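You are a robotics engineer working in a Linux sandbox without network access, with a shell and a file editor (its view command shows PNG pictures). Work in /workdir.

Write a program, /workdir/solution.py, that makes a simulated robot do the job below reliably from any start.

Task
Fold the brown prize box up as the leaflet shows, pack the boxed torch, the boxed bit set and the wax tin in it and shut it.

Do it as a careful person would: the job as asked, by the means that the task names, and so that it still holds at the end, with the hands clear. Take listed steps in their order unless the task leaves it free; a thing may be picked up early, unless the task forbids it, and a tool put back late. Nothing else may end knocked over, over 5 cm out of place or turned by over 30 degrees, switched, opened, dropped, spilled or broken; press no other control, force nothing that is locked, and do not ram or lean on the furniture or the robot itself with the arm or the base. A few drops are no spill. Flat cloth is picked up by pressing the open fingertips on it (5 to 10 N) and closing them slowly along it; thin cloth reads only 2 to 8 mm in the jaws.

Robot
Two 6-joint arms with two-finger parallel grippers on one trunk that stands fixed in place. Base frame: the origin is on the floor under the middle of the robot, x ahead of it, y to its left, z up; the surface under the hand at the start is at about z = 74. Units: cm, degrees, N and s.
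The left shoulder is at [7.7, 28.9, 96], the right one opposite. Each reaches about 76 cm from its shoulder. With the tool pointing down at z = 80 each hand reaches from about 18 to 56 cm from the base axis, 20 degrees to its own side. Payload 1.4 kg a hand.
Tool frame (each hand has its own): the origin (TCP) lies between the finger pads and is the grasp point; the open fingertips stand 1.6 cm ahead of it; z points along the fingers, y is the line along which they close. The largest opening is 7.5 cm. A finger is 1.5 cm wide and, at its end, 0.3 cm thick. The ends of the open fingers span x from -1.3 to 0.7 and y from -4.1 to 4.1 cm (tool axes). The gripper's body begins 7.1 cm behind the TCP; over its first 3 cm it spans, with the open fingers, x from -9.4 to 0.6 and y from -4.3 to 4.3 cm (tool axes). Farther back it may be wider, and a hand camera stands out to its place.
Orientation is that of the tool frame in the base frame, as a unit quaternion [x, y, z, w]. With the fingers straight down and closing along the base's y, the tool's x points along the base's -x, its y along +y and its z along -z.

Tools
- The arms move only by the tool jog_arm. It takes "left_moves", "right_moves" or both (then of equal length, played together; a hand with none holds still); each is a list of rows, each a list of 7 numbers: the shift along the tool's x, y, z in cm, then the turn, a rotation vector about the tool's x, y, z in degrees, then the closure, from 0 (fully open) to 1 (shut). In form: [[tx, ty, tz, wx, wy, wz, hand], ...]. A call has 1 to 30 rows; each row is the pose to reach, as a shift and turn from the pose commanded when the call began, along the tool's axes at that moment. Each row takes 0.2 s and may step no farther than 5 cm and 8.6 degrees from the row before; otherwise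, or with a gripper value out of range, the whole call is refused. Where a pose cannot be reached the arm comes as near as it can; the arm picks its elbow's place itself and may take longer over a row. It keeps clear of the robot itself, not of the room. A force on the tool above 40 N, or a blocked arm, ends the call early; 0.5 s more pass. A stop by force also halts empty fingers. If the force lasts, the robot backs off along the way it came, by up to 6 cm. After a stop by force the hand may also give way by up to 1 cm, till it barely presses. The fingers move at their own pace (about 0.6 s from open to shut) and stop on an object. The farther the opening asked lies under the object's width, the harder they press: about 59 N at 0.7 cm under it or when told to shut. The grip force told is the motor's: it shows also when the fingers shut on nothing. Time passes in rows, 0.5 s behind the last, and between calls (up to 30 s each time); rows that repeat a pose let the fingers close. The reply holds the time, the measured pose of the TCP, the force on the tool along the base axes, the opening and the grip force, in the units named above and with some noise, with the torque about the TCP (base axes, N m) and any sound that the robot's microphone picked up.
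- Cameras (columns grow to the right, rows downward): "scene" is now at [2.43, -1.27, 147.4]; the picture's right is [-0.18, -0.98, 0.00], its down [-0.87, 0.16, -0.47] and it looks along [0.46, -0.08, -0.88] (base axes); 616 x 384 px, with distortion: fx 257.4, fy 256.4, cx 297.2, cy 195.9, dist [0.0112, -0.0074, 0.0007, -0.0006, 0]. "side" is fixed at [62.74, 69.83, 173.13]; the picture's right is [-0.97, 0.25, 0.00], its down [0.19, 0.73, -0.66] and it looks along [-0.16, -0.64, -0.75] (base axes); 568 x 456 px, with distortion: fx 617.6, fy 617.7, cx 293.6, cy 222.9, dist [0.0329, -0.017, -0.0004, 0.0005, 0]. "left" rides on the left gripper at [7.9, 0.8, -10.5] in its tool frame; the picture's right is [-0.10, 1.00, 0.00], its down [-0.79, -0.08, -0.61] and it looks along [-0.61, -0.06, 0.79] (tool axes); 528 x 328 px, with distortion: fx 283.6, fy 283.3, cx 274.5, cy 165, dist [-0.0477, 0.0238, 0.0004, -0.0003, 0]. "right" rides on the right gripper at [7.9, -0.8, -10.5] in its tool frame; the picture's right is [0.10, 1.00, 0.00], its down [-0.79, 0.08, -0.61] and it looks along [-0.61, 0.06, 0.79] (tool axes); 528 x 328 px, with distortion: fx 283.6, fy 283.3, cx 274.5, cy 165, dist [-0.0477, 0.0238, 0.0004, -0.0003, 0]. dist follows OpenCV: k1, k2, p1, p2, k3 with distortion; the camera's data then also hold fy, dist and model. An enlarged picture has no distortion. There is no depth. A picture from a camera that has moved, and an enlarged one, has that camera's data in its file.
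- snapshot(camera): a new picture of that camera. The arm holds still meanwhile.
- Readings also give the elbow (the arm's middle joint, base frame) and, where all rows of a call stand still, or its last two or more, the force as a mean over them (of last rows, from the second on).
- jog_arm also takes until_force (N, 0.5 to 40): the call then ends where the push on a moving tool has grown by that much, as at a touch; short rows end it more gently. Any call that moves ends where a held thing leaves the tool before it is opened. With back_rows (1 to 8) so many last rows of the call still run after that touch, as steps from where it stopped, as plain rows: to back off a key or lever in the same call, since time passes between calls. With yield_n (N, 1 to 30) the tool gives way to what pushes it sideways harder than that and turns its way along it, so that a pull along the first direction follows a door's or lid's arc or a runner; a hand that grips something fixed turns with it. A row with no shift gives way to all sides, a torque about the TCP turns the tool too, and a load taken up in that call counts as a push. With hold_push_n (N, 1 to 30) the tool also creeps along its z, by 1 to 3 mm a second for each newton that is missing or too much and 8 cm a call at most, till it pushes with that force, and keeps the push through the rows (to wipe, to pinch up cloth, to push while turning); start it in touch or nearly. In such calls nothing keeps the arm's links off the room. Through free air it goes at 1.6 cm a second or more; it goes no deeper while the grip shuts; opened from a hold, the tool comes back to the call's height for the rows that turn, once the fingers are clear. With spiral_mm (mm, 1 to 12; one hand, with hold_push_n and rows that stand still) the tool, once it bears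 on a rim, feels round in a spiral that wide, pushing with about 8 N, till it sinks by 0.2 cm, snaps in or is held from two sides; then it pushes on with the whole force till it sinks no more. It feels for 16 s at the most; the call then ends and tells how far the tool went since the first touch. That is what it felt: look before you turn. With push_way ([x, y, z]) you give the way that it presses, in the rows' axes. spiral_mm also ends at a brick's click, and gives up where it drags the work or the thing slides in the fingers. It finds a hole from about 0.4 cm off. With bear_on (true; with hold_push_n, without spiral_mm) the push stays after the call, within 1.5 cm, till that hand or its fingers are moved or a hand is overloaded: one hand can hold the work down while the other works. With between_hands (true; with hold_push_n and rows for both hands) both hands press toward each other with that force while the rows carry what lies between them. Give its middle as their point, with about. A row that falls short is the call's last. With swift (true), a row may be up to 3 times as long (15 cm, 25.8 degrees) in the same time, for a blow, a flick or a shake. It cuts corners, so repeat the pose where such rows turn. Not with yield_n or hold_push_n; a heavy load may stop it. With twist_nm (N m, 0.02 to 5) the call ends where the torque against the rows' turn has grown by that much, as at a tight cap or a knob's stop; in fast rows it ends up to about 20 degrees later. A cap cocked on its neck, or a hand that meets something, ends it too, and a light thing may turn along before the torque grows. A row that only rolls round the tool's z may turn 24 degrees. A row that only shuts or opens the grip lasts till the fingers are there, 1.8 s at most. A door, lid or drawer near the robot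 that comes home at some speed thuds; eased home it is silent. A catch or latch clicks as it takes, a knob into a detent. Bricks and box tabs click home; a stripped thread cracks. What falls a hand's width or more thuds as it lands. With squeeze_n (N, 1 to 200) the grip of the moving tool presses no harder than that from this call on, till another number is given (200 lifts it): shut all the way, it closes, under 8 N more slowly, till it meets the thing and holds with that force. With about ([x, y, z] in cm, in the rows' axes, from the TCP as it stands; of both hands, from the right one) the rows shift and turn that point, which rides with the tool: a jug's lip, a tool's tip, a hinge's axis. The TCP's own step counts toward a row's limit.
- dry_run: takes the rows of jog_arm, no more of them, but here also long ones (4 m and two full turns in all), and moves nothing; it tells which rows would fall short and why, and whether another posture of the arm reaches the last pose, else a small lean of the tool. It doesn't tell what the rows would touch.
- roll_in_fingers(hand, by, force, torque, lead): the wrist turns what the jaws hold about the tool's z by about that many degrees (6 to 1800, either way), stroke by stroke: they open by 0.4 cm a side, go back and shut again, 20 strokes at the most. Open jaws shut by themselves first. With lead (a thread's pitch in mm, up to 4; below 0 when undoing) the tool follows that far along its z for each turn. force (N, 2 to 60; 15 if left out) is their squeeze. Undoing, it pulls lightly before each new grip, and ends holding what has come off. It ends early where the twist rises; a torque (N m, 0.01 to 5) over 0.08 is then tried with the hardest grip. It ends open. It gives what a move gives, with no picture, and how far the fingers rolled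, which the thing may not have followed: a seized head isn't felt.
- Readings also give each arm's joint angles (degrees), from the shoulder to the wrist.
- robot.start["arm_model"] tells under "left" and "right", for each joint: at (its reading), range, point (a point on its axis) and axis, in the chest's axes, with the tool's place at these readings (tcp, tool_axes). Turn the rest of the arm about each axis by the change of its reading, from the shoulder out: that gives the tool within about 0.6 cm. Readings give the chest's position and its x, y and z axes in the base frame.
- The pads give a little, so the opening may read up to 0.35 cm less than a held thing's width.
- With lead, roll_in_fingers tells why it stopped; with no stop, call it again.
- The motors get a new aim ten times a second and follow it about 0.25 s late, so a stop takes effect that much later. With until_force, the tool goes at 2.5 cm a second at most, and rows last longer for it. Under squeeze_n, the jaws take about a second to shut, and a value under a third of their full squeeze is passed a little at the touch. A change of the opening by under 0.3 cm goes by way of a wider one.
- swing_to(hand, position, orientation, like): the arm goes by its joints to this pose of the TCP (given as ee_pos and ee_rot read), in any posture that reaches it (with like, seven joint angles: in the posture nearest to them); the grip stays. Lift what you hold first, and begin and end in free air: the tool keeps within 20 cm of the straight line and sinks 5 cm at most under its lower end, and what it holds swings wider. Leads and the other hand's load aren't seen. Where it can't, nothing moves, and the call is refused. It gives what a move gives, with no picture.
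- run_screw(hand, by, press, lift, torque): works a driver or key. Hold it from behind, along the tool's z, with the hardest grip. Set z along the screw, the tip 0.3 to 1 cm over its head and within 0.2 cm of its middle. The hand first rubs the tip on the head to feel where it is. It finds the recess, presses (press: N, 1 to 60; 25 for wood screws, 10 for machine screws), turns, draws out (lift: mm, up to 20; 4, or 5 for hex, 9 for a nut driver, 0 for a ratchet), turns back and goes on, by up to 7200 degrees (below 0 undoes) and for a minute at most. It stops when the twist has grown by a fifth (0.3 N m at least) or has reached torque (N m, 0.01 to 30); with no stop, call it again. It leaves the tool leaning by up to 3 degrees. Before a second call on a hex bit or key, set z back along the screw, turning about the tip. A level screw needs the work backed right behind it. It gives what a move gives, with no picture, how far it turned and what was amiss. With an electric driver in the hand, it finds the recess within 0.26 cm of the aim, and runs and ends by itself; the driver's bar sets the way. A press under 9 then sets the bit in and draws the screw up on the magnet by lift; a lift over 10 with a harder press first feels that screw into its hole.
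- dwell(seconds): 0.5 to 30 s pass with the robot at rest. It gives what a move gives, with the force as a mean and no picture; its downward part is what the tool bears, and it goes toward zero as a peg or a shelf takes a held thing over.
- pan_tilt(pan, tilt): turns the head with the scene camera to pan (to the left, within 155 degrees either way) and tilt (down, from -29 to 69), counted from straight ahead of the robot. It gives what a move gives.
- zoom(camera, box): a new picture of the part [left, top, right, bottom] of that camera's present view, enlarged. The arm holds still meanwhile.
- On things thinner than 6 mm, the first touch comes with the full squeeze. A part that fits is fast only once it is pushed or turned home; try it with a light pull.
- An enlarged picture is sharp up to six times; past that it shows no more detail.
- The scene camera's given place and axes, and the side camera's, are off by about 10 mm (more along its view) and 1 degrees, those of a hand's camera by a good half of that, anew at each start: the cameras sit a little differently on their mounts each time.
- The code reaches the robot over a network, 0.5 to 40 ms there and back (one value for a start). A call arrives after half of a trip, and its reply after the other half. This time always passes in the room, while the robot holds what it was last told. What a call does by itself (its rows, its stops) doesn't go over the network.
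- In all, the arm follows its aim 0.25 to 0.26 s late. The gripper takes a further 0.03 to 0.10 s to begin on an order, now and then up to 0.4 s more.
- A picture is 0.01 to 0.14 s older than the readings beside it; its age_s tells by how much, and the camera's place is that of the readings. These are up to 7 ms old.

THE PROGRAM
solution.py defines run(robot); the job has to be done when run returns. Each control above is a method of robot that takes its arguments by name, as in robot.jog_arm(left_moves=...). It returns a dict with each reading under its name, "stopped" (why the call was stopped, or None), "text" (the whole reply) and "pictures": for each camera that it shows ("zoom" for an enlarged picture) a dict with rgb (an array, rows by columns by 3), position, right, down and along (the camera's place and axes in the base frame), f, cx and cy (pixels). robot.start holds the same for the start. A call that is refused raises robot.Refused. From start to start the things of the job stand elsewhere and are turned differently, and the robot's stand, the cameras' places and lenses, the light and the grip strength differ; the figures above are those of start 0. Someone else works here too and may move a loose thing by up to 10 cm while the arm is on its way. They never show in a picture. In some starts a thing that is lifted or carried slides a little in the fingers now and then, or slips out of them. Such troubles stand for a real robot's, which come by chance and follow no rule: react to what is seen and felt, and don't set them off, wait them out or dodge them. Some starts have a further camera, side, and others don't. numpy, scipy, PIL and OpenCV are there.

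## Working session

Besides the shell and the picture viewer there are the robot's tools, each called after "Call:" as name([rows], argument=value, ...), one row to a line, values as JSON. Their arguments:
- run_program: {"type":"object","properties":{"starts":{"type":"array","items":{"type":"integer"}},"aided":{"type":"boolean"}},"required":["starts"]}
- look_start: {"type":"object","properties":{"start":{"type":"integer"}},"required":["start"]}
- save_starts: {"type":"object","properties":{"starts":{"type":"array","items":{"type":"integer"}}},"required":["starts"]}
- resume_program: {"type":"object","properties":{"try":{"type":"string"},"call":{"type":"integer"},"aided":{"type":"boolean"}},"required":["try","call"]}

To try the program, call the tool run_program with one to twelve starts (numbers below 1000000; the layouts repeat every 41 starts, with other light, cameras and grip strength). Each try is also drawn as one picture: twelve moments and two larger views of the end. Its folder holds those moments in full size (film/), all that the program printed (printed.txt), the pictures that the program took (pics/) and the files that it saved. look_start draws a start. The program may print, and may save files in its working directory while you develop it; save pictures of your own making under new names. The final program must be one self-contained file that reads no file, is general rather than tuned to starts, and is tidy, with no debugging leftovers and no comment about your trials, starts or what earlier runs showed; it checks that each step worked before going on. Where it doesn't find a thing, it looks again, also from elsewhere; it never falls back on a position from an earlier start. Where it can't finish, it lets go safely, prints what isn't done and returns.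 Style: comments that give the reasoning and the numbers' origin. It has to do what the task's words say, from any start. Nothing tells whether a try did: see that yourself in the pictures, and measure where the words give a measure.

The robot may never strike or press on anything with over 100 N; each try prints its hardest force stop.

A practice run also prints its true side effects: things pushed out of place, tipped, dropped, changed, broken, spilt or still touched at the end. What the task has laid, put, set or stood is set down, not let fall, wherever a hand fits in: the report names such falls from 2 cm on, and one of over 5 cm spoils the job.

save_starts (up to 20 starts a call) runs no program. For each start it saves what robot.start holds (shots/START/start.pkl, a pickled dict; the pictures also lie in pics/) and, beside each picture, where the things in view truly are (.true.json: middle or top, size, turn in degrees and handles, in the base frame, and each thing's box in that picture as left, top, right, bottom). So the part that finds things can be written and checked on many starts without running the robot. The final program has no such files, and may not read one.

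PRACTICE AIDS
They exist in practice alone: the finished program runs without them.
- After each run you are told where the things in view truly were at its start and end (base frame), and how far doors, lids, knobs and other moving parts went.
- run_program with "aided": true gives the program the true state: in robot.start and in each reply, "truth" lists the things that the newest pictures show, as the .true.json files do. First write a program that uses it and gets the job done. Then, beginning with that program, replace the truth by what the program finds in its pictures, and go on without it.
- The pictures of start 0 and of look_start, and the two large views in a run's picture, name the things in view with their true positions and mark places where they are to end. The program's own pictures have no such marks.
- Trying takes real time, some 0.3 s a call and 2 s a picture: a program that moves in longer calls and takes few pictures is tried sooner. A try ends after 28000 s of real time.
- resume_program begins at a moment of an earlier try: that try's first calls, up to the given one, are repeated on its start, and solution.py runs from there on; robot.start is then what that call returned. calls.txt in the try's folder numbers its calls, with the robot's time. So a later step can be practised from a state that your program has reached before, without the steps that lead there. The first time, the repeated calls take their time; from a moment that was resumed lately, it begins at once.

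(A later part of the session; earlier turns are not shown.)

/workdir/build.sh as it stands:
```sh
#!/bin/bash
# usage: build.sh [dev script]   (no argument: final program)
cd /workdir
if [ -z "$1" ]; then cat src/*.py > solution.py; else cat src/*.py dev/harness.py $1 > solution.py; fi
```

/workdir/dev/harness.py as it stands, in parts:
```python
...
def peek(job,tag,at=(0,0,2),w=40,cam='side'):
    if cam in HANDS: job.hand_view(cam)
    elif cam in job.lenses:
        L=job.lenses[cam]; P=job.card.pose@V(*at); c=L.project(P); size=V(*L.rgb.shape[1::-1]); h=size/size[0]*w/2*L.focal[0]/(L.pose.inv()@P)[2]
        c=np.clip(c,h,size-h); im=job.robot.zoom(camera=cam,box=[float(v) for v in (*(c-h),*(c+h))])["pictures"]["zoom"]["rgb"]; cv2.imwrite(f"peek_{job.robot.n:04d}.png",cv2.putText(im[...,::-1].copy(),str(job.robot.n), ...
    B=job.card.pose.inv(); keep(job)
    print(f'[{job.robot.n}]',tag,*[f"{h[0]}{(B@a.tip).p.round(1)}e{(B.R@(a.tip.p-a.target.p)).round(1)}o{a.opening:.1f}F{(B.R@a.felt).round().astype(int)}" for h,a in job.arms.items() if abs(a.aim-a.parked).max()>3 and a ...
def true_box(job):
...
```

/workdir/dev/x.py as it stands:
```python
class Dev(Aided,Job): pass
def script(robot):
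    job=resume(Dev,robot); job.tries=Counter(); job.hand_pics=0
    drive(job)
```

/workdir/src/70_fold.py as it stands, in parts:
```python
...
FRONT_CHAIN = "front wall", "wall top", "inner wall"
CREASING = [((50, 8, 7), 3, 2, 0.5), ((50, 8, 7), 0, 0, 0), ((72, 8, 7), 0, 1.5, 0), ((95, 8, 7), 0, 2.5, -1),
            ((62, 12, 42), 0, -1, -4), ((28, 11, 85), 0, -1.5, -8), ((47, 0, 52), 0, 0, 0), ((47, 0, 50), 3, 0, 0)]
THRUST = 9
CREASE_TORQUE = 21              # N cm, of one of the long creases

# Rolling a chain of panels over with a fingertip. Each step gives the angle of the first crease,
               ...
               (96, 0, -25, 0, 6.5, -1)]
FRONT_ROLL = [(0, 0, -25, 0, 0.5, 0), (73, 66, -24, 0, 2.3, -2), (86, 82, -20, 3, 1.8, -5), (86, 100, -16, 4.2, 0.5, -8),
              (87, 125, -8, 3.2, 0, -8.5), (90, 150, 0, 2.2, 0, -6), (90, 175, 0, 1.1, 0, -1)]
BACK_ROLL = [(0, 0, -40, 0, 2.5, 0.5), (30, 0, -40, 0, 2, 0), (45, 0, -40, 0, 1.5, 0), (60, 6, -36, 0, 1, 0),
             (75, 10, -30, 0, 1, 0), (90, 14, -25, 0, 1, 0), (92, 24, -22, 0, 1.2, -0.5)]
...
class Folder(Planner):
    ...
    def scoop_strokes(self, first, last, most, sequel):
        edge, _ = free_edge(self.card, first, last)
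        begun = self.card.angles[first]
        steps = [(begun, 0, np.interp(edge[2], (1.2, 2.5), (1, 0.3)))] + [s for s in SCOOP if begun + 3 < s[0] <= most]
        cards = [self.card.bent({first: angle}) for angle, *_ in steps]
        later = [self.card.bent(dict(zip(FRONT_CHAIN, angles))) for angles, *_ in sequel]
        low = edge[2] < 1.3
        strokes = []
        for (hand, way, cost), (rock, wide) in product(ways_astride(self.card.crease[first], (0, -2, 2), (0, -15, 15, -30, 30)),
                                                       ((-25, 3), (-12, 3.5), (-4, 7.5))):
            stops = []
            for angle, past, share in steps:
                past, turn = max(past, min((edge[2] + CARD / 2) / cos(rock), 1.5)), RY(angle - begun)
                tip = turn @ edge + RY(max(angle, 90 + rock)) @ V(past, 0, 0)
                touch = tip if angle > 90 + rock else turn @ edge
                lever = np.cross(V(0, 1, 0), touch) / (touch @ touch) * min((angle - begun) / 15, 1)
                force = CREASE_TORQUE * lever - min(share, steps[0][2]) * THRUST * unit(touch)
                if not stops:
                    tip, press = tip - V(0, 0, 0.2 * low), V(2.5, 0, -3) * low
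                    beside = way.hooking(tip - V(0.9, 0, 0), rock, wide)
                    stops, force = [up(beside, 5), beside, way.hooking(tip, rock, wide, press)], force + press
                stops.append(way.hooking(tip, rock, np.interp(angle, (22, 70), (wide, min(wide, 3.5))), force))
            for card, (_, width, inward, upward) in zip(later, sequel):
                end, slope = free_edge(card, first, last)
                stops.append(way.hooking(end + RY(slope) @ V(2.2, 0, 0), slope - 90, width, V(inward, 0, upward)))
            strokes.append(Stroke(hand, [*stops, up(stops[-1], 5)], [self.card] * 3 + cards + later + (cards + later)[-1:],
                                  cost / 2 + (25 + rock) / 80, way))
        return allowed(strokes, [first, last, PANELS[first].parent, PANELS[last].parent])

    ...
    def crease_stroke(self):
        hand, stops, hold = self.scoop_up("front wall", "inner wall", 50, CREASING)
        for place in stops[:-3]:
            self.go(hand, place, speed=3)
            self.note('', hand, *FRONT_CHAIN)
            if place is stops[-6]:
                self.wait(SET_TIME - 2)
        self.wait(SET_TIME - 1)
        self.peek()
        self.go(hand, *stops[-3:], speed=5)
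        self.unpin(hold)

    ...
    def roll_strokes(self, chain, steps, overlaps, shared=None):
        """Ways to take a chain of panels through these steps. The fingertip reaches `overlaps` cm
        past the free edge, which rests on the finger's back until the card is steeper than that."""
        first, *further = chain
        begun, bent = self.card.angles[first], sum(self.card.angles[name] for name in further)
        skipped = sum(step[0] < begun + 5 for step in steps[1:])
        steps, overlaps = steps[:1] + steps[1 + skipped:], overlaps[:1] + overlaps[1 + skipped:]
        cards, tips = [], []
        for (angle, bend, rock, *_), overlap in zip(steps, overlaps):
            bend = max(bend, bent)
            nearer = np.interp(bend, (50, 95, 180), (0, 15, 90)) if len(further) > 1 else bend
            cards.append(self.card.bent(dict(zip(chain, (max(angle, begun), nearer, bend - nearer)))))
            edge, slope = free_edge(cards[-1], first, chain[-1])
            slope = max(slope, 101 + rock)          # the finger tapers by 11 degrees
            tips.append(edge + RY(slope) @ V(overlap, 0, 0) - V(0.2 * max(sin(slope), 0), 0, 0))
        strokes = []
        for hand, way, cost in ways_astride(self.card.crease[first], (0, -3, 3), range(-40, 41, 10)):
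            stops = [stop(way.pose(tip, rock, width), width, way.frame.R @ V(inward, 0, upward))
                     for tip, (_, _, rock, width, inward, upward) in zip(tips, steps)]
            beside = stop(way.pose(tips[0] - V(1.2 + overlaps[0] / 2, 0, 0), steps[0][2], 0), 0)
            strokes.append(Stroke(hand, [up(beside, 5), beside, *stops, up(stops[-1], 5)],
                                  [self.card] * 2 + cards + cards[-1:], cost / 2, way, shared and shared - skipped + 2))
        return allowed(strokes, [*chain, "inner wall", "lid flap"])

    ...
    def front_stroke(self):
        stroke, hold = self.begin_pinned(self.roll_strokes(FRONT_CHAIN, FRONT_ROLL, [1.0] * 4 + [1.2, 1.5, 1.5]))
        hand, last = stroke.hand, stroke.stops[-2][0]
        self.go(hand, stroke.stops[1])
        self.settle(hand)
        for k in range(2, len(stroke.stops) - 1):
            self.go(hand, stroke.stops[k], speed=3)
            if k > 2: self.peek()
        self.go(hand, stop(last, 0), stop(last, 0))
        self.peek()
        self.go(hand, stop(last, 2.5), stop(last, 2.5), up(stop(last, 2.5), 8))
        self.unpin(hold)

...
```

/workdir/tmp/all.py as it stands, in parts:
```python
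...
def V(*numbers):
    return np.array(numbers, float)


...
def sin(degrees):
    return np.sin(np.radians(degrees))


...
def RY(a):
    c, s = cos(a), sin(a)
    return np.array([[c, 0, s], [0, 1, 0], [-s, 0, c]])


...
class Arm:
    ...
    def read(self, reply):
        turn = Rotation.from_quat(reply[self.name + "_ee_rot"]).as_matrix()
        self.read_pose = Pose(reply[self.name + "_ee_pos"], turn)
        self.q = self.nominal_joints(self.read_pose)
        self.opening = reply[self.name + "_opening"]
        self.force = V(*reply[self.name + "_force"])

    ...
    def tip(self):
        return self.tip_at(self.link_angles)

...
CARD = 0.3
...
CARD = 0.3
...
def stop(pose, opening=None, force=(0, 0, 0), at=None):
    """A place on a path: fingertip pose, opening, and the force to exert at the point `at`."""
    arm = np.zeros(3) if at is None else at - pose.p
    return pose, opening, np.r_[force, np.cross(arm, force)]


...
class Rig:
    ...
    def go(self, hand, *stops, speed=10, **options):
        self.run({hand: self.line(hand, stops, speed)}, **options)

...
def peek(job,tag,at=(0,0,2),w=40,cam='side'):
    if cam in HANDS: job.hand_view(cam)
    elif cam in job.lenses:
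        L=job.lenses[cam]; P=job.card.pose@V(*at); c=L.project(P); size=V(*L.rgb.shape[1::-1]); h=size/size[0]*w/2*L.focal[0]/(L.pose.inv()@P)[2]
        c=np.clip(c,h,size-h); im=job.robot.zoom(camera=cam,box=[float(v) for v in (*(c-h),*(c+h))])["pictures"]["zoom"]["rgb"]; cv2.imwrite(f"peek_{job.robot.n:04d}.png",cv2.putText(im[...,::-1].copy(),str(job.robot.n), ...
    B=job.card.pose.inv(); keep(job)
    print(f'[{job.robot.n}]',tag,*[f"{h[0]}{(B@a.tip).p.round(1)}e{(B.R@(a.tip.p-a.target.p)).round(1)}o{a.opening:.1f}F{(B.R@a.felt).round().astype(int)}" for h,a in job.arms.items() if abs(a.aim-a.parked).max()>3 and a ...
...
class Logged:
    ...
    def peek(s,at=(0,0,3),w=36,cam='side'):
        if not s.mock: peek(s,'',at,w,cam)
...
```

```bash
cd /workdir; python - <<'E'
s=open('src/70_fold.py').read()
a=s.index("FRONT_ROLL = ["); b=s.index("BACK_ROLL = [")
s=s[:a]+'''FRONT_ROLL = [(0, 0, -25, 0, 0.5, 0), (73, 62, -24, 0, 1.8, -2), (84, 82, -20, 3.3, 1, -7), (85, 100, -16, 3.5, 0, -11),
              (86, 115, -12, 3.2, 0, -11), (87, 130, -8, 2.75, 0, -10), (90, 150, -3, 2.05, 0, -7), (90, 175, 0, 1.1, 0, -2)]
'''+s[b:]
s=s.replace("[1.0] * 4 + [1.2, 1.5, 1.5]","[0.9] * 5 + [1.2, 1.5, 1.5]")
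s=s.replace('''        for k in range(2, len(stroke.stops) - 1):
            self.go(hand, stroke.stops[k], speed=3)
            if k > 2: self.peek()
''','''        self.go(hand, *stroke.stops[2:-6], speed=3)
        extra = 0
        for pose, opening, push in stroke.stops[-6:-1]:
            for _ in range(4):
                self.go(hand, (pose, opening, push - V(0, 0, extra, 0, 0, 0)), speed=3)
                high = self.arms[hand].tip.p[2] - pose.p[2]
                self.peek()
                extra = np.clip(extra + 2.5 * high, 0, 10)
                if high < 0.5:
                    break
''')
s=s.replace("((95, 8, 7), 0, 2.5, -1)","((92, 8, 7), 0, 2.5, -1)").replace("((62, 12, 42), 0, -1, -4)","((62, 12, 42), 0, -3, -4)")
open('src/70_fold.py','w').write(s)
E
./build.sh dev/x.py
```

```text
(no output)
```

Call:
resume_program(try="runs/045_start16", call=240, aided=true)

```text
start 16: the program ran to its end; ended at 551 s after 64 calls; force stops 0; side effects: none; picture: runs/052_start16/film.png
truly, at the start (base frame, cm): brown prize box middle [40.1, -11.9, 74.1], turned -177.0 degrees; boxed torch middle [54.6, 19.0, 75.3], turned -179.0 degrees; brown prize box inside top [40.1, -12.1, 74.3], turned -177.0 degrees; boxed bit set middle [30.2, 15.0, 75.0], turned -155.0 degrees; wax tin middle [40.4, 21.6, 75.0], turned 174.0 degrees; brown prize box right side middle [29.4, -12.4, 74.1], turned to 0.0 degrees (shut 90.0, open 0.0); brown prize box right front ear middle [29.0, -2.5, 74.1], turned to -0.0 degrees (shut 90.0, open 0.0); brown prize box right back ear middle [29.8, -22.0, 74.1], turned to 0.0 degrees (shut 90.0, open 0.0); brown prize box front wall middle [39.7, -2.2, 74.1], turned to -0.0 degrees (shut 90.0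, open 0.0); steel ball middle [37.3, 32.0, 75.9], turned -90.0 degrees; brown prize box wall top middle [39.5, 0.2, 74.1], turned to 0.0 degrees (shut 90.0, open 0.0); brown prize box inner wall middle [39.4, 2.5, 74.1], turned to 0.0 degrees (shut 90.0, open 0.0); steel ball middle [37.3, 36.0, 75.9], turned -90.0 degrees; brown prize box back wall middle [40.5, -21.6, 74.1], turned to -0.0 degrees (shut 90.0, open 0.0); teal cell middle [41.5, 33.8, 75.7], turned -90.0 degrees; thumb nut middle [30.2, 39.5, 74.6], turned -90.0 degrees
truly, at the end (base frame, cm): brown prize box middle [39.1, -11.9, 74.1], turned 178.0 degrees; boxed torch middle [54.6, 19.0, 75.3], turned -179.0 degrees; brown prize box inside top [39.1, -12.1, 74.3], turned 178.0 degrees; boxed bit set middle [30.2, 15.0, 75.0], turned -155.0 degrees; wax tin middle [40.4, 21.6, 75.0], turned 174.0 degrees; thumb nut middle [30.2, 39.5, 74.6], turned -90.0 degrees; thumb nut middle [30.2, 45.5, 74.6], turned -90.0 degrees; steel ball middle [37.3, 36.0, 75.9], turned -90.0 degrees; steel ball middle [37.3, 40.0, 75.9], turned -90.0 degrees; steel ball middle [37.3, 32.0, 75.9], turned -90.0 degrees; steel ball middle [37.3, 44.0, 75.9], turned -90.0 degrees; brown prize box right lid wing middle [28.6, -30.7, 74.2], turned to 0.3 degrees (shut 90.0, open 0.0); teal cell middle [41.5, 33.8, 75.7], turned -90.0 degrees; teal cell middle [41.5, 42.2, 75.7], turned -90.0 degrees; brown prize box lid flap middle [38.0, -39.6, 74.2], turned to 0.1 degrees (shut 90.0, open 0.0); brown prize box right back ear middle [29.6, -21.2, 76.1], turned to -0.1 degrees (shut 90.0, open 0.0)
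truly, parts that move: brown prize box right side turns from 90 (shut) to 0 (open) degrees: 0 at the start, 0 to 82.5 on the way, 76.6 at the end; brown prize box right front ear turns from 90 (shut) to 0 (open) degrees: -0 at the start, -0 to 112.2 on the way, 77.7 at the end; brown prize box right back ear turns from 90 (shut) to 0 (open) degrees: 0 at the start, -0.1 to 0 on the way, -0.1 at the end; brown prize box front wall turns from 90 (shut) to 0 (open) degrees: -0 at the start, -0 to 94.8 on the way, 53.8 at the end; brown prize box wall top turns from 90 (shut) to 0 (open) degrees: 0 at the start, -0.7 to 14.6 on the way, 1.4 at the end; brown prize box inner wall turns from 90 (shut) to 0 (open) degrees: 0 at the start, 0 to 103.8 on the way, 58.4 at the end; brown prize box back wall turns from 90 (shut) to 0 (open) degrees: -0 at the start, -0.1 to 3.1 on the way, 0.1 at the end; brown prize box right lid wing turns from 90 (shut) to 0 (open) degrees: 0.2 at the start, 0.2 to 0.3 on the way, 0.3 at the end
resumed 045_start16 240
crease inner wall <0.64 l[ 0 15]z[-5  4] r[ -3 -14]z[ 0 -3]> |:24,1e0.5,0.0 :34,4,4e1.0,0.5 :40,6,5e0.7,0.3 :46,7,6e-0.1,0.2 :45,9,9e0.1,0.2 :65,10,9e0.1,0.3 :92,7,6e0.4,0.0 :68,15,32e0.4,-0.2 :18,11,95e-0.0,-1.1 [258]  l[ 0.  11.1  2.9]e[ 0.  -0.  -1.2]o0.2F[-2  1 -4] (39.1,-11.9,-2.0) wt=9 iw=96 ns=73
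[262 514s] (38.0,-12.2,-0.5) fw=42 iw=54 ns=73
roll front wall <0.94 l[ 0 13]z[0 4] r[-4 -4]z[-1 -3]> [272]  l[0.1 6.3 4.3]e[ 0.1 -0.3  0. ]o3.5F[  0   0 -13] (39.1,-11.9,-2.1) fw=88 wt=6 iw=83 nfe=102 fs=73 ffe=105
[274]  l[0.1 5.9 4.1]e[ 0.1 -0.6  0.5]o3.2F[  0   0 -14] (39.1,-11.9,-2.1) fw=95 wt=5 iw=84 ns=76 nfe=111 fs=75 ffe=115
[276]  l[0.1 5.9 4.1]e[ 0.1 -0.7  1. ]o2.9F[  0   0 -16] (39.1,-11.9,-2.1) fw=95 wt=6 iw=84 ns=76 nfe=112 fs=76 ffe=115
[278]  l[0.1 6.  4.1]e[ 0.1 -0.7  0.9]o2.9F[  0  -1 -19] (39.1,-11.9,-2.1) fw=95 wt=6 iw=84 ns=76 nfe=112 fs=76 ffe=115
[280]  (39.1,-11.9,-2.1) fw=95 wt=6 iw=85 ns=77 nfe=112 fs=77 ffe=115
[282]  (39.1,-11.9,-2.1) fw=95 wt=6 iw=85 ns=77 nfe=112 fs=77 ffe=115
[284]  (39.1,-11.9,-2.1) fw=95 wt=5 iw=88 ns=77 nfe=112 fs=77 ffe=115
[286]  (39.1,-11.9,-2.2) fw=94 wt=4 iw=89 ns=78 nfe=112 fs=78 ffe=115
[288]  (39.1,-11.9,-2.2) fw=94 wt=4 iw=90 ns=79 nfe=112 fs=79 ffe=115
[290]  (39.1,-11.9,-2.1) fw=94 wt=4 iw=91 ns=79 nfe=112 fs=79 ffe=115
[292]  l[0.1 6.1 3.9]e[ 0.1 -1.1  1.9]o2.5F[ -1   0 -23] (39.1,-11.9,-2.2) fw=94 wt=5 iw=92 ns=80 nfe=112 fs=80 ffe=115
[294]  l[0.1 6.1 3.9]e[ 0.1 -1.1  1.9]o2.4F[ -1   0 -22] (39.1,-11.9,-2.2) fw=94 wt=3 iw=95 ns=80 nfe=111 fs=81 ffe=115
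[296]  l[0.1 6.2 3.9]e[ 0.1 -1.   1.9]o2.4F[ -1   0 -22] (39.1,-11.9,-2.2) fw=94 wt=3 iw=96 ns=81 nfe=111 fs=81 ffe=114
[298]  l[0.1 6.3 3.9]e[ 0.1 -0.9  1.9]o2.3F[ -1  -1 -22] (39.1,-11.9,-2.2) fw=93 iw=100 ns=82 nfe=110 fs=82 ffe=113
[300]  l[0.2 6.3 4.2]e[ 0.2 -0.8  2.1]o2.1F[ -1   0 -11] (39.1,-11.9,-2.1) fw=92 wt=-1 iw=104 ns=82 nfe=108 fs=84 ffe=112
[304 551s] (38.1,-12.1,-0.7) fw=54 iw=58 ns=77 fs=79 ffe=79
HALT roll the front wall
end call 304 t 551.1 cpu 4
```

```bash
cd /workdir; python - <<'E'
s=open('src/70_fold.py').read()
a=s.index("FRONT_ROLL = ["); b=s.index("BACK_ROLL = [")
s=s[:a]+'''FRONT_ROLL = [(0, 0, -40, 0, 0.5, 0), (70, 66, -42, 1.5, 1.8, -2), (78, 77, -42, 1, 1.5, -4), (90, 67, -42, 0.01, 3, -3),
              (90, 86, -28, 0.01, 1, -8), (90, 105, -20, 0.01, 0.5, -12), (90, 125, -12, 0.01, 0.5, -11),
              (90, 150, -5, 0.01, 0.5, -8), (90, 172, 0, 0.01, 0, -4)]
'''+s[b:]
s=s.replace("[0.9] * 5 + [1.2, 1.5, 1.5]","[0.9] * 6 + [1.1, 1.3, 1.3]")
s=s.replace("(50, 95, 180), (0, 15, 90)","(50, 95, 140, 180), (0, 6, 12, 65)")
s=s.replace('''        cards, tips = [], []
        for (angle, bend, rock, *_), overlap in zip(steps, overlaps):''','''        cards, tips, widths = [], [], []
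        for (angle, bend, rock, slack, *_), overlap in zip(steps, overlaps):''')
s=s.replace('''max(sin(slope), 0), 0, 0))
''','''max(sin(slope), 0), 0, 0))
            widths.append(slack and slack + (CARD / 2 + tips[-1] @ RY(angle)[:, 2]) / sin(angle - rock))
''')
s=s.replace("for tip, (_, _, rock, width, inward, upward) in zip(tips, steps)]","for tip, width, (_, _, rock, _, inward, upward) in zip(tips, widths, steps)]")
a=s.index("        extra = 0\n"); b=s.index("        self.go(hand, stop(last, 2.5), stop(last, 2.5)")
s=s[:a]+'''        extra = np.zeros(3)
        for pose, opening, push in stroke.stops[-7:-1]:
            for _ in range(4):
                self.go(hand, (pose, opening, push + np.r_[extra, 0, 0, 0]), speed=3)
                miss = pose.p - self.arms[hand].tip.p
                extra = np.clip(extra + V(1.5, 1.5, 2.5) * miss, (-3, -3, -11), 3)
                if (abs(miss @ stroke.detail.frame.R) < (0.2, 9, 0.4)).all():
                    break
            self.peek()
        self.arms[hand].asked_opening = self.arms[hand].opening
        for force in 8, 16, 24:
            self.go(hand, *[stop(last, 0, V(0, 0, -force))] * 2, squeeze_n=14)
            self.peek()
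        self.go(hand, stop(last, 0), squeeze_n=200)
        self.peek()
'''+s[b:]
s=s.replace("*stroke.stops[2:-6], speed=3","*stroke.stops[2:-7], speed=3")
s=s.replace("((28, 11, 85), 0, -1.5, -8), ((47, 0, 52), 0, 0, 0), ((47, 0, 50), 3, 0, 0)","((30, 11, 80), 0, -1.5, -6), ((46, 0, 48), 0, 0, 0), ((46, 0, 47), 3, 0, 0)")
open('src/70_fold.py','w').write(s)
s=open('dev/harness.py').read()
s=s.replace("if abs(a.aim-a.parked).max()>3 and a.push[2]>-15]","if abs(a.aim-a.parked).max()>3 and (a.push[2]>-15 or a.opening>0.3)]")
open('dev/harness.py','w').write(s)
E
./build.sh dev/x.py;  python dev/mock0.py 16 45 240 | cut -c1-60 | head -3
```

```text
crease inner wall <0.67 l[-2 15]z[-3  4] r[ -3 -14]z[-3  0]>

raise front wall <1.00 l[ 0 13]z[0 6] r[-4 -4]z[0 0]> 
```

Call:
resume_program(try="runs/045_start16", call=240, aided=true)

```text
start 16: the program ran to its end; ended at 513 s after 21 calls; force stops 0; side effects: none; picture: runs/053_start16/film.png
truly, at the start (base frame, cm): brown prize box middle [40.1, -11.9, 74.1], turned -177.0 degrees; boxed torch middle [54.6, 19.0, 75.3], turned -179.0 degrees; brown prize box inside top [40.1, -12.1, 74.3], turned -177.0 degrees; boxed bit set middle [30.2, 15.0, 75.0], turned -155.0 degrees; wax tin middle [40.4, 21.6, 75.0], turned 174.0 degrees; brown prize box right side middle [29.4, -12.4, 74.1], turned to 0.0 degrees (shut 90.0, open 0.0); brown prize box right front ear middle [29.0, -2.5, 74.1], turned to -0.0 degrees (shut 90.0, open 0.0); brown prize box right back ear middle [29.8, -22.0, 74.1], turned to 0.0 degrees (shut 90.0, open 0.0); brown prize box front wall middle [39.7, -2.2, 74.1], turned to -0.0 degrees (shut 90.0, open 0.0); steel ball middle [37.3, 32.0, 75.9], turned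 -90.0 degrees; brown prize box wall top middle [39.5, 0.2, 74.1], turned to 0.0 degrees (shut 90.0, open 0.0); brown prize box inner wall middle [39.4, 2.5, 74.1], turned to 0.0 degrees (shut 90.0, open 0.0); steel ball middle [37.3, 36.0, 75.9], turned -90.0 degrees; brown prize box back wall middle [40.5, -21.6, 74.1], turned to -0.0 degrees (shut 90.0, open 0.0); teal cell middle [41.5, 33.8, 75.7], turned -90.0 degrees; thumb nut middle [30.2, 39.5, 74.6], turned -90.0 degrees
truly, at the end (base frame, cm): brown prize box middle [39.0, -11.7, 74.2], turned 178.0 degrees; boxed torch middle [54.6, 19.0, 75.3], turned -179.0 degrees; brown prize box inside top [39.0, -11.9, 74.3], turned 178.0 degrees; boxed bit set middle [30.2, 15.0, 75.0], turned -155.0 degrees; wax tin middle [40.4, 21.6, 75.0], turned 174.0 degrees; thumb nut middle [30.2, 39.5, 74.6], turned -90.0 degrees; thumb nut middle [30.2, 45.5, 74.6], turned -90.0 degrees; steel ball middle [37.3, 36.0, 75.9], turned -90.0 degrees; steel ball middle [37.3, 40.0, 75.9], turned -90.0 degrees; steel ball middle [37.3, 32.0, 75.9], turned -90.0 degrees; steel ball middle [37.3, 44.0, 75.9], turned -90.0 degrees; brown prize box right lid wing middle [28.7, -30.6, 74.2], turned to 0.4 degrees (shut 90.0, open 0.0); teal cell middle [41.5, 33.8, 75.7], turned -90.0 degrees; teal cell middle [41.5, 42.2, 75.7], turned -90.0 degrees; brown prize box lid flap middle [38.2, -39.4, 74.2], turned to 0.2 degrees (shut 90.0, open 0.0); brown prize box right back ear middle [29.4, -21.1, 76.1], turned to 0.1 degrees (shut 90.0, open 0.0)
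truly, parts that move: brown prize box right side turns from 90 (shut) to 0 (open) degrees: 0 at the start, 0 to 74.9 on the way, 70 at the end; brown prize box right front ear turns from 90 (shut) to 0 (open) degrees: -0 at the start, -0 to 115.5 on the way, 77 at the end; brown prize box right back ear turns from 90 (shut) to 0 (open) degrees: 0 at the start, -0.1 to 0.1 on the way, 0.1 at the end; brown prize box front wall turns from 90 (shut) to 0 (open) degrees: -0 at the start, -0 to 96.8 on the way, 55.2 at the end; brown prize box wall top turns from 90 (shut) to 0 (open) degrees: 0 at the start, 0 to 15.6 on the way, 4.4 at the end; brown prize box inner wall turns from 90 (shut) to 0 (open) degrees: 0 at the start, -0.5 to 3.3 on the way, 1.3 at the end; brown prize box back wall turns from 90 (shut) to 0 (open) degrees: -0 at the start, -0.1 to 3.2 on the way, -0.1 at the end; brown prize box right lid wing turns from 90 (shut) to 0 (open) degrees: 0.2 at the start, 0.2 to 0.4 on the way, 0.4 at the end
resumed 045_start16 240
crease inner wall <0.67 l[-2 15]z[-3  4] r[ -3 -14]z[-3  0]> |:24,1e0.5,-0.0 :29,3,2e1.0,0.5 :31,3,3e1.1,0.4 :33,4,3e0.5,0.5 :42,10,0e1.7,0.9 :68,7,0e1.1,0.4 :92,4,0e0.5,0.0 :95,12,-0e1.9,-1.2 :97,15,-0e3.6,-0.5 [257]  l[-2.   7.5  3.7]e[-0.  -3.6 -0.5]o0.3F[ 1  6 -4] (39.0,-11.8,-1.7) fw=97 wt=16 ns=70 nfe=114 fs=69 ffe=112
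[261 513s] (38.0,-12.0,-0.3) fw=55 wt=4 ns=70 fs=69
HALT crease the inner wall
end call 261 t 512.8 cpu 2
```

```bash
cd /workdir; python - <<'E'
s=open('src/70_fold.py').read()
s=s.replace('''        for (hand, way, cost), (rock, wide) in product(''','''        for (hand, way, cost), (lean, wide) in product(''')
s=s.replace('''            for angle, past, share in steps:
''','''            for angle, past, share in steps:
                rock = np.interp(angle, (10, 50), (lean, -5)) if sequel else lean
''').replace("cost / 2 + (25 + rock) / 80","cost / 2 + (25 + lean) / 80")
s=s.replace('''                if not stops:
                    tip, press''','''                if sequel and angle > 30:
                    force[2] = min(force[2], -2.5)
                if not stops:
                    tip, press''')
s=s.replace("[((50, 8, 7), 3, 2, 0.5), ((50, 8, 7), 0, 0, 0), ((72, 8, 7), 0, 1.5, 0), ((92, 8, 7), 0, 2.5, -1),","[((72, 7, 6), 2, 3, -1.5), ((72, 7, 6), 0, 2, -2), ((91, 7, 6), 0, 2.5, -3),")
s=s.replace('"inner wall", 50, CREASING','"inner wall", 70, CREASING').replace("RY(slope) @ V(2.2, 0, 0)","RY(slope) @ V(2.0, 0, 0)")
open('src/70_fold.py','w').write(s)
E
./build.sh dev/x.py
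```

```text
(no output)
```

Call:
resume_program(try="runs/045_start16", call=240, aided=true)

```text
start 16: the program ran to its end; ended at 559 s after 68 calls; force stops 0; side effects: none; picture: runs/054_start16/film.png
truly, at the start (base frame, cm): brown prize box middle [40.1, -11.9, 74.1], turned -177.0 degrees; boxed torch middle [54.6, 19.0, 75.3], turned -179.0 degrees; brown prize box inside top [40.1, -12.1, 74.3], turned -177.0 degrees; boxed bit set middle [30.2, 15.0, 75.0], turned -155.0 degrees; wax tin middle [40.4, 21.6, 75.0], turned 174.0 degrees; brown prize box right side middle [29.4, -12.4, 74.1], turned to 0.0 degrees (shut 90.0, open 0.0); brown prize box right front ear middle [29.0, -2.5, 74.1], turned to -0.0 degrees (shut 90.0, open 0.0); brown prize box right back ear middle [29.8, -22.0, 74.1], turned to 0.0 degrees (shut 90.0, open 0.0); brown prize box front wall middle [39.7, -2.2, 74.1], turned to -0.0 degrees (shut 90.0, open 0.0); steel ball middle [37.3, 32.0, 75.9], turned -90.0 degrees; brown prize box wall top middle [39.5, 0.2, 74.1], turned to 0.0 degrees (shut 90.0, open 0.0); brown prize box inner wall middle [39.4, 2.5, 74.1], turned to 0.0 degrees (shut 90.0, open 0.0); steel ball middle [37.3, 36.0, 75.9], turned -90.0 degrees; brown prize box back wall middle [40.5, -21.6, 74.1], turned to -0.0 degrees (shut 90.0, open 0.0); teal cell middle [41.5, 33.8, 75.7], turned -90.0 degrees; thumb nut middle [30.2, 39.5, 74.6], turned -90.0 degrees
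truly, at the end (base frame, cm): brown prize box middle [39.1, -11.9, 74.1], turned 178.0 degrees; boxed torch middle [54.6, 19.0, 75.3], turned -179.0 degrees; brown prize box inside top [39.1, -12.1, 74.3], turned 178.0 degrees; boxed bit set middle [30.2, 15.0, 75.0], turned -155.0 degrees; wax tin middle [40.4, 21.6, 75.0], turned 174.0 degrees; thumb nut middle [30.2, 39.5, 74.6], turned -90.0 degrees; thumb nut middle [30.2, 45.5, 74.6], turned -90.0 degrees; steel ball middle [37.3, 36.0, 75.9], turned -90.0 degrees; steel ball middle [37.3, 40.0, 75.9], turned -90.0 degrees; steel ball middle [37.3, 32.0, 75.9], turned -90.0 degrees; steel ball middle [37.3, 44.0, 75.9], turned -90.0 degrees; brown prize box right lid wing middle [28.6, -30.7, 74.2], turned to 0.2 degrees (shut 90.0, open 0.0); teal cell middle [41.5, 33.8, 75.7], turned -90.0 degrees; teal cell middle [41.5, 42.2, 75.7], turned -90.0 degrees; brown prize box lid flap middle [38.0, -39.6, 74.2], turned to 0.1 degrees (shut 90.0, open 0.0); brown prize box right back ear middle [29.6, -21.2, 76.1], turned to -0.1 degrees (shut 90.0, open 0.0)
truly, parts that move: brown prize box right side turns from 90 (shut) to 0 (open) degrees: 0 at the start, 0 to 84.6 on the way, 76.6 at the end; brown prize box right front ear turns from 90 (shut) to 0 (open) degrees: -0 at the start, -0 to 99.7 on the way, 77.3 at the end; brown prize box right back ear turns from 90 (shut) to 0 (open) degrees: 0 at the start, -0.1 to 0 on the way, -0.1 at the end; brown prize box front wall turns from 90 (shut) to 0 (open) degrees: -0 at the start, -0 to 92.8 on the way, 53 at the end; brown prize box wall top turns from 90 (shut) to 0 (open) degrees: 0 at the start, -1 to 14.8 on the way, 1.4 at the end; brown prize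 box inner wall turns from 90 (shut) to 0 (open) degrees: 0 at the start, 0 to 128.9 on the way, 73.3 at the end; brown prize box back wall turns from 90 (shut) to 0 (open) degrees: -0 at the start, -0.1 to 0.4 on the way, 0.2 at the end; brown prize box right lid wing turns from 90 (shut) to 0 (open) degrees: 0.2 at the start, 0.2 to 0.3 on the way, 0.2 at the end
resumed 045_start16 240
crease inner wall <0.64 l[ 0 15]z[-5  3] r[ -3 -14]z[-2 -2]> |:24,1e0.4,0.2 :32,4,3e0.4,-0.1 :45,7,6e0.6,-0.1 :63,8,6e0.3,-0.2 :72,7,6e0.4,0.1 :76,4,3e0.7,0.2 :92,7,5e0.5,-0.1 :60,15,41e-0.0,-0.2 :24,11,85e0.1,-0.6 [260]  l[-0.3 10.9  3.8]e[-0.3 -0.1 -0.7]o0.2F[ 0  2 -4] (39.1,-11.9,-2.0) fw=23 wt=10 iw=88 ns=73
[264 515s] (38.0,-12.2,-0.5) fw=42 iw=49 ns=73
roll front wall <0.94 l[ 0 13]z[0 6] r[-4 -4]z[-1 -3]> [274]  l[-0.1  6.5  4.6]e[-0.1  0.  -0.4]o3.7F[ 0 -4 -3] (39.1,-11.9,-2.1) fw=85 wt=6 iw=73 nfe=88 ffe=90
[276]  l[-0.1  6.3  4.5]e[-0.1 -0.   0.1]o3.5F[ 0 -2 -8] (39.1,-12.0,-2.1) fw=90 wt=5 iw=73 nfe=95 ffe=98
[281]  l[-0.2  6.1  4. ]e[-0.2 -0.2  0.3]o3.3F[  1  -1 -17] (39.1,-11.9,-2.1) fw=93 wt=6 iw=80 ns=74 nfe=99 fs=74 ffe=102
[286]  l[-0.   6.5  3.9]e[-0.  -0.1  0.7]o2.7F[  2   0 -26] (39.1,-12.0,-2.2) fw=93 wt=7 iw=84 ns=76 nfe=100 fs=76 ffe=103
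[291]  l[0.1 6.7 3.8]e[ 0.1 -0.2  1.1]o2.2F[  1   1 -28] (39.1,-12.0,-2.2) fw=92 iw=97 ns=78 nfe=98 fs=79 ffe=100
[296]  l[0.1 7.3 3.6]e[0.1 0.1 1.4]o1.3F[  1   1 -23] (39.1,-11.9,-2.1) fw=90 wt=10 iw=119 ns=82 nfe=90 fs=82 ffe=90
[298]  l[0.  7.  3.8]e[ 0.  -0.2  1.6]o1.3F[  0  -1 -16] (39.1,-11.9,-2.1) fw=90 wt=10 iw=119 ns=83 nfe=90 fs=83 ffe=90
[300]  l[-0.   6.9  3.5]e[-0.  -0.3  1.3]o1.3F[  0  -1 -23] (39.1,-11.9,-2.1) fw=91 wt=11 iw=122 ns=83 nfe=90 fs=83 ffe=90
[302]  l[-0.1  7.   3.2]e[-0.1 -0.2  1. ]o1.3F[  0  -1 -30] (39.1,-11.9,-2.2) fw=91 wt=13 iw=122 ns=84 nfe=90 fs=84 ffe=90
[304]  l[0.1 7.  3.8]e[ 0.1 -0.2  1.6]o1.1F[ 0 -1 -7] (39.1,-11.9,-2.2) fw=91 wt=9 iw=129 ns=85 nfe=90 fs=85 ffe=90
[308 559s] (38.1,-12.2,-0.7) fw=53 iw=73 ns=77 fs=79 ffe=79
HALT roll the front wall
end call 308 t 559.2 cpu 4
```

```bash
cd /workdir; python - <<'E'
s=open('src/70_fold.py').read()
a=s.index("FRONT_ROLL = ["); b=s.index("BACK_ROLL = [")
s=s[:a]+'''FRONT_ROLL = [(0, 0, -40, 0, 0.5, 0), (70, 66, -42, 1.5, 1.8, -1.5), (78, 75, -44, 1, 1.5, -2.5), (92, 62, -44, 0.01, 3, -1.5),
              (90, 86, -30, 0.2, 0, -9), (89, 105, -22, 0.3, -1, -14), (89, 125, -14, 0.5, -1, -14),
              (90, 145, -8, 0.5, 0, -12), (90, 160, -4, 0.3, 0, -9), (90, 172, 0, 0.01, 0, -6)]
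'''+s[b:]
s=s.replace("[0.9] * 6 + [1.1, 1.3, 1.3]","[0.9] * 7 + [1.0, 1.2, 1.2]")
a=s.index("        extra = np.zeros(3)\n"); b=s.index("        self.arms[hand].asked_opening = self.arms[hand].opening\n        for force")
s=s[:a]+'''        self.peek()
        extra = 0
        for pose, opening, push in stroke.stops[-7:-1]:
            for _ in range(6):
                self.go(hand, (pose, opening, push - V(0, 0, extra, 0, 0, 0)), speed=3)
                high = self.arms[hand].tip.p[2] - pose.p[2] + GIVE * (extra - push[2])
                extra = np.clip(extra + 4 * (high - 0.2), 0, 14)
                if high < 0.45:
                    break
            self.peek()
'''+s[b:]
s=s.replace("THRUST = 9\n","THRUST = 9\nGIVE = 0.025\n")
s=s.replace("((30, 11, 80), 0, -1.5, -6)","((32, 11, 78), 0, -1, -5)")
open('src/70_fold.py','w').write(s)
E
./build.sh dev/x.py
```

```text
(no output)
```

Call:
resume_program(try="runs/045_start16", call=240, aided=true)

```text
start 16: the program ran to its end; ended at 557 s after 64 calls; force stops 0; side effects: none; picture: runs/055_start16/film.png
truly, at the start (base frame, cm): brown prize box middle [40.1, -11.9, 74.1], turned -177.0 degrees; boxed torch middle [54.6, 19.0, 75.3], turned -179.0 degrees; brown prize box inside top [40.1, -12.1, 74.3], turned -177.0 degrees; boxed bit set middle [30.2, 15.0, 75.0], turned -155.0 degrees; wax tin middle [40.4, 21.6, 75.0], turned 174.0 degrees; brown prize box right side middle [29.4, -12.4, 74.1], turned to 0.0 degrees (shut 90.0, open 0.0); brown prize box right front ear middle [29.0, -2.5, 74.1], turned to -0.0 degrees (shut 90.0, open 0.0); brown prize box right back ear middle [29.8, -22.0, 74.1], turned to 0.0 degrees (shut 90.0, open 0.0); brown prize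 box front wall middle [39.7, -2.2, 74.1], turned to -0.0 degrees (shut 90.0, open 0.0); steel ball middle [37.3, 32.0, 75.9], turned -90.0 degrees; brown prize box wall top middle [39.5, 0.2, 74.1], turned to 0.0 degrees (shut 90.0, open 0.0); brown prize box inner wall middle [39.4, 2.5, 74.1], turned to 0.0 degrees (shut 90.0, open 0.0); steel ball middle [37.3, 36.0, 75.9], turned -90.0 degrees; brown prize box back wall middle [40.5, -21.6, 74.1], turned to -0.0 degrees (shut 90.0, open 0.0); teal cell middle [41.5, 33.8, 75.7], turned -90.0 degrees; thumb nut middle [30.2, 39.5, 74.6], turned -90.0 degrees
truly, at the end (base frame, cm): brown prize box middle [39.0, -11.8, 74.1], turned 179.0 degrees; boxed torch middle [54.6, 19.0, 75.3], turned -179.0 degrees; brown prize box inside top [39.0, -12.0, 74.3], turned 179.0 degrees; boxed bit set middle [30.2, 15.0, 75.0], turned -155.0 degrees; wax tin middle [40.4, 21.6, 75.0], turned 174.0 degrees; thumb nut middle [30.2, 39.5, 74.6], turned -90.0 degrees; thumb nut middle [30.2, 45.5, 74.6], turned -90.0 degrees; steel ball middle [37.3, 36.0, 75.9], turned -90.0 degrees; steel ball middle [37.3, 40.0, 75.9], turned -90.0 degrees; steel ball middle [37.3, 32.0, 75.9], turned -90.0 degrees; steel ball middle [37.3, 44.0, 75.9], turned -90.0 degrees; brown prize box right lid wing middle [28.8, -30.8, 74.2], turned to 0.3 degrees (shut 90.0, open 0.0); teal cell middle [41.5, 33.8, 75.7], turned -90.0 degrees; teal cell middle [41.5, 42.2, 75.7], turned -90.0 degrees; brown prize box lid flap middle [38.3, -39.5, 74.1], turned to 0.1 degrees (shut 90.0, open 0.0); brown prize box right back ear middle [29.7, -21.2, 76.1], turned to -0.1 degrees (shut 90.0, open 0.0)
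truly, parts that move: brown prize box right side turns from 90 (shut) to 0 (open) degrees: 0 at the start, 0 to 87.2 on the way, 76.6 at the end; brown prize box right front ear turns from 90 (shut) to 0 (open) degrees: -0 at the start, -0 to 94.8 on the way, 77.1 at the end; brown prize box right back ear turns from 90 (shut) to 0 (open) degrees: 0 at the start, -0.1 to 0 on the way, -0.1 at the end; brown prize box front wall turns from 90 (shut) to 0 (open) degrees: -0 at the start, -0 to 91.8 on the way, 52.5 at the end; brown prize box wall top turns from 90 (shut) to 0 (open) degrees: 0 at the start, 0 to 57.8 on the way, 29.2 at the end; brown prize box inner wall turns from 90 (shut) to 0 (open) degrees: 0 at the start, 0 to 123.1 on the way, 71.7 at the end; brown prize box back wall turns from 90 (shut) to 0 (open) degrees: -0 at the start, -0.1 to 0.4 on the way, 0.4 at the end; brown prize box right lid wing turns from 90 (shut) to 0 (open) degrees: 0.2 at the start, 0.2 to 0.3 on the way, 0.3 at the end
resumed 045_start16 240
crease inner wall <0.64 l[ 0 15]z[-5  3] r[ -3 -14]z[-2 -2]> |:22,0e0.3,-0.1 :31,4,3e0.3,-0.3 :43,7,6e0.3,-0.3 :61,8,6e-0.0,-0.4 :72,7,6e0.3,-0.1 :74,5,5e0.6,-0.1 :91,7,5e0.4,-0.3 :64,15,36e0.1,-0.3 :30,12,78e0.2,-0.5 [258]  l[-0.1 10.7  4.1]e[-0.1 -0.2 -0.5]o0.2F[ 0  2 -6] (39.1,-11.9,-2.0) fw=30 wt=10 iw=80 ns=73
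[262 513s] (38.0,-12.2,-0.6) fw=46 iw=45 ns=73
roll front wall <0.94 l[ 0 13]z[0 6] r[-4 -4]z[-1 -3]> [271]  l[0.4 6.3 5. ]e[ 0.4 -0.1 -0. ]o3.7F[ 0 -4 -3] (39.1,-11.9,-2.1) fw=90 wt=3 iw=59 nfe=92 ffe=93
[273]  l[0.2 6.4 4.5]e[ 0.2 -0.   0.1]o3.7F[  0  -2 -13] (39.1,-11.9,-2.2) fw=91 wt=4 iw=70 nfe=93 ffe=95
[277]  l[0.1 6.4 3.6]e[ 0.1 -0.1 -0.1]o3.6F[  0   0 -21] (39.1,-11.9,-2.3) fw=91 wt=6 iw=85 ns=75 nfe=94 fs=75 ffe=96
[282]  l[-0.1  6.5  2.8]e[-0.1 -0.3 -0.2]o3.3F[  0   1 -29] (39.1,-11.9,-2.2) fw=91 wt=9 iw=97 ns=78 nfe=93 fs=79 ffe=95
[287]  l[0.1 6.5 2.2]e[ 0.1 -0.5 -0.3]o2.6F[  0   0 -28] (39.1,-11.9,-2.2) fw=90 wt=18 iw=112 ns=82 nfe=90 fs=82 ffe=90
[289]  l[0.2 6.6 2.1]e[ 0.2 -0.5 -0.2]o2.2F[  0   0 -25] (39.1,-11.9,-2.1) fw=89 wt=24 iw=115 ns=83 nfe=89 fs=83 ffe=89
[292]  l[0.2 7.  1.9]e[ 0.2 -0.2 -0.2]o1.3F[  0   0 -21] (39.1,-11.9,-2.1) fw=90 wt=40 iw=123 ns=86 nfe=90 fs=86 ffe=90
[294]  l[0.4 7.  2.1]e[ 0.4 -0.2  0. ]o1.2F[  0   0 -10] (39.1,-11.9,-2.2) fw=90 wt=44 iw=122 ns=86 nfe=90 fs=86 ffe=90
[296]  l[0.3 7.1 1.9]e[ 0.3 -0.1 -0.3]o1.1F[  0   0 -19] (39.1,-11.9,-2.2) fw=91 wt=49 iw=123 ns=87 nfe=90 fs=87 ffe=90
[298]  l[ 0.3  7.3 -0.2]e[ 0.3  0.1 -2.3]o1.0F[ -1   1 -19] (39.1,-11.9,-2.2) fw=91 wt=57 iw=121 ns=87 nfe=90 fs=87 ffe=90
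[300]  l[0.3 7.3 0.4]e[ 0.3  0.1 -1.7]o0.8F[-1  1  4] (39.1,-11.9,-2.2) fw=91 wt=58 iw=121 ns=87 nfe=90 fs=87 ffe=90
[304 557s] (38.0,-12.1,0.0) fw=52 wt=29 iw=72 ns=77 fs=79 ffe=78
HALT roll the front wall
end call 304 t 557.4 cpu 4
```

```bash
cd /workdir; python - <<'E'
s=open('src/70_fold.py').read()
a=s.index("FRONT_ROLL = ["); b=s.index("BACK_ROLL = [")
s=s[:a]+'''FRONT_ROLL = [(0, 0, -42, 0, 0.5, 0), (66, 52, -44, 1.2, 2, -0.5), (78, 58, -44, 0.8, 2.5, -1.5), (90, 58, -42, 0.01, 3.5, -2.5),
              (90, 78, -28, 0.15, 0, -14), (90, 100, -16, 0.15, 0, -22), (90, 125, -8, 0.25, 0, -24),
              (90, 145, -4, 0.25, 0, -20), (90, 162, 0, 0.1, 0, -16), (90, 176, 0, 0.01, 0, -14)]
'''+s[b:]
s=s.replace("[0.9] * 7 + [1.0, 1.2, 1.2]","[2.7] * 6 + [2.5, 2.2, 1.8, 1.3]")
s=s.replace("(50, 95, 140, 180), (0, 6, 12, 65)","(0, 45, 100, 180), (0, 45, 88, 90)")
a=s.index("CREASING = ["); b=s.index("THRUST = 9")
s=s[:a]+'''CREASING = [((72, 7, 6), 2, 3, -1.5), ((72, 7, 6), 0, 2, -2), ((89, 24, 10), 0, 0, -10), ((62, 50, 12), 0, 0.5, -9),
            ((33, 80, 11), 0, 0.5, -7), ((46, 44, 1), 0, 0, 0), ((46, 43, 1), 3, 0, 0)]
'''+s[b:]
s=s.replace("for force in 8, 16, 24:","for force in 14, 20:")
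open('src/70_fold.py','w').write(s)
E
./build.sh dev/x.py
```

```text
(no output)
```

Call:
resume_program(try="runs/045_start16", call=240, aided=true)

```text
start 16: the program ran to its end; ended at 550 s after 52 calls; force stops 0; side effects: none; picture: runs/056_start16/film.png
truly, at the start (base frame, cm): brown prize box middle [40.1, -11.9, 74.1], turned -177.0 degrees; boxed torch middle [54.6, 19.0, 75.3], turned -179.0 degrees; brown prize box inside top [40.1, -12.1, 74.3], turned -177.0 degrees; boxed bit set middle [30.2, 15.0, 75.0], turned -155.0 degrees; wax tin middle [40.4, 21.6, 75.0], turned 174.0 degrees; brown prize box right side middle [29.4, -12.4, 74.1], turned to 0.0 degrees (shut 90.0, open 0.0); brown prize box right front ear middle [29.0, -2.5, 74.1], turned to -0.0 degrees (shut 90.0, open 0.0); brown prize box right back ear middle [29.8, -22.0, 74.1], turned to 0.0 degrees (shut 90.0, open 0.0); brown prize box front wall middle [39.7, -2.2, 74.1], turned to -0.0 degrees (shut 90.0, open 0.0); steel ball middle [37.3, 32.0, 75.9], turned -90.0 degrees; brown prize box wall top middle [39.5, 0.2, 74.1], turned to 0.0 degrees (shut 90.0, open 0.0); brown prize box inner wall middle [39.4, 2.5, 74.1], turned to 0.0 degrees (shut 90.0, open 0.0); steel ball middle [37.3, 36.0, 75.9], turned -90.0 degrees; brown prize box back wall middle [40.5, -21.6, 74.1], turned to -0.0 degrees (shut 90.0, open 0.0); teal cell middle [41.5, 33.8, 75.7], turned -90.0 degrees; thumb nut middle [30.2, 39.5, 74.6], turned -90.0 degrees
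truly, at the end (base frame, cm): brown prize box middle [38.3, -15.7, 74.1], turned 178.0 degrees; boxed torch middle [54.6, 19.0, 75.3], turned -179.0 degrees; brown prize box inside top [38.3, -15.8, 74.3], turned 178.0 degrees; boxed bit set middle [30.2, 15.0, 75.0], turned -155.0 degrees; wax tin middle [40.4, 21.6, 75.0], turned 174.0 degrees; thumb nut middle [30.2, 39.5, 74.6], turned -90.0 degrees; brown prize box right lid wing middle [28.0, -34.6, 74.2], turned to 0.2 degrees (shut 90.0, open 0.0); thumb nut middle [30.2, 45.5, 74.6], turned -90.0 degrees; steel ball middle [37.3, 36.0, 75.9], turned -90.0 degrees; steel ball middle [37.3, 40.0, 75.9], turned -90.0 degrees; steel ball middle [37.3, 32.0, 75.9], turned -90.0 degrees; steel ball middle [37.3, 44.0, 75.9], turned -90.0 degrees; brown prize box right back ear middle [28.9, -25.0, 76.1], turned to -0.1 degrees (shut 90.0, open 0.0); teal cell middle [41.5, 33.8, 75.7], turned -90.0 degrees; brown prize box lid flap middle [37.5, -43.3, 74.2], turned to 0.1 degrees (shut 90.0, open 0.0); brown prize box lid middle [37.8, -34.6, 74.2], turned to -0.0 degrees (shut 90.0, open 0.0)
truly, parts that move: brown prize box right side turns from 90 (shut) to 0 (open) degrees: 0 at the start, 0 to 84.3 on the way, 76.6 at the end; brown prize box right front ear turns from 90 (shut) to 0 (open) degrees: -0 at the start, -0 to 120.8 on the way, 77.1 at the end; brown prize box right back ear turns from 90 (shut) to 0 (open) degrees: 0 at the start, -0.1 to 0 on the way, -0.1 at the end; brown prize box front wall turns from 90 (shut) to 0 (open) degrees: -0 at the start, -0 to 94.6 on the way, 52.5 at the end; brown prize box wall top turns from 90 (shut) to 0 (open) degrees: 0 at the start, 0 to 78.5 on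 the way, 43.5 at the end; brown prize box inner wall turns from 90 (shut) to 0 (open) degrees: 0 at the start, 0 to 15.1 on the way, 2.8 at the end; brown prize box back wall turns from 90 (shut) to 0 (open) degrees: -0 at the start, -0.1 to 2 on the way, 0 at the end; brown prize box right lid wing turns from 90 (shut) to 0 (open) degrees: 0.2 at the start, 0.2 to 0.2 on the way, 0.2 at the end
resumed 045_start16 240
crease inner wall <0.10 l[-2 15]z[-5  3] r[  3 -14]z[ 0 -3]> |:26,2e0.7,0.2 :33,4,4e0.6,-0.1 :45,7,6e0.7,-0.1 :59,8,6e0.1,-0.3 :70,7,6e0.3,-0.1 :74,5,5e0.6,-0.3 :94,14,12e0.8,-0.7 :89,16,15e1.9,-0.1 :33,77,13e0.4,-0.5 [259]  l[-2.1  9.6  4.2]e[-0.1 -0.4 -0.6]o0.2F[ 0  0 -6] (39.1,-12.0,-2.1) fw=33 wt=78 iw=12 ns=72
[263 516s] (38.0,-12.2,-0.6) fw=43 wt=44 iw=3 ns=72
roll front wall <0.94 l[ 0 14]z[0 7] r[-4 -4]z[-1 -3]> [272]  l[0.1 6.9 4.9]e[ 0.1 -0.2  0.3]o1.9F[ 0 -4 -5] (39.1,-11.9,-2.1) fw=88 wt=48 nfe=99 ffe=100
[274]  l[-0.1  7.1  3.9]e[-0.1  0.1 -0.4]o2.2F[  0   0 -15] (39.1,-11.9,-2.0) fw=88 wt=71 iw=6 ns=79 nfe=111 fs=79 ffe=112
[276]  l[-0.2  6.7  3.7]e[-0.2 -0.2 -0.2]o2.2F[  0   0 -24] (39.1,-11.9,-2.0) fw=93 wt=72 iw=7 ns=82 nfe=120 fs=82 ffe=120
[280]  l[-0.4  6.9  3.2]e[-0.4 -0.1 -0.3]o2.2F[ -1   0 -32] (39.1,-11.9,-2.1) fw=93 wt=74 iw=7 ns=84 nfe=120 fs=83 ffe=121
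  >>[283] stopped in row 1 (left hand): the arm was blocked (hand on something outside); the commanded pose is now the measured one
TROUBLE a move was stopped (stopped in row 1 (left hand): the arm was blocked (hand on something o
[284]  l[-0.2  6.6  4.5]e[0.1 0.1 0. ]o2.2F[0 0 0] (38.8,-12.1,-1.7) fw=91 wt=72 iw=6 ns=82 nfe=110 fs=83 ffe=109
[292 550s] (37.4,-15.9,-0.3) fw=52 ns=77 fs=78 ffe=78
HALT roll the front wall
end call 292 t 550.4 cpu 5
```

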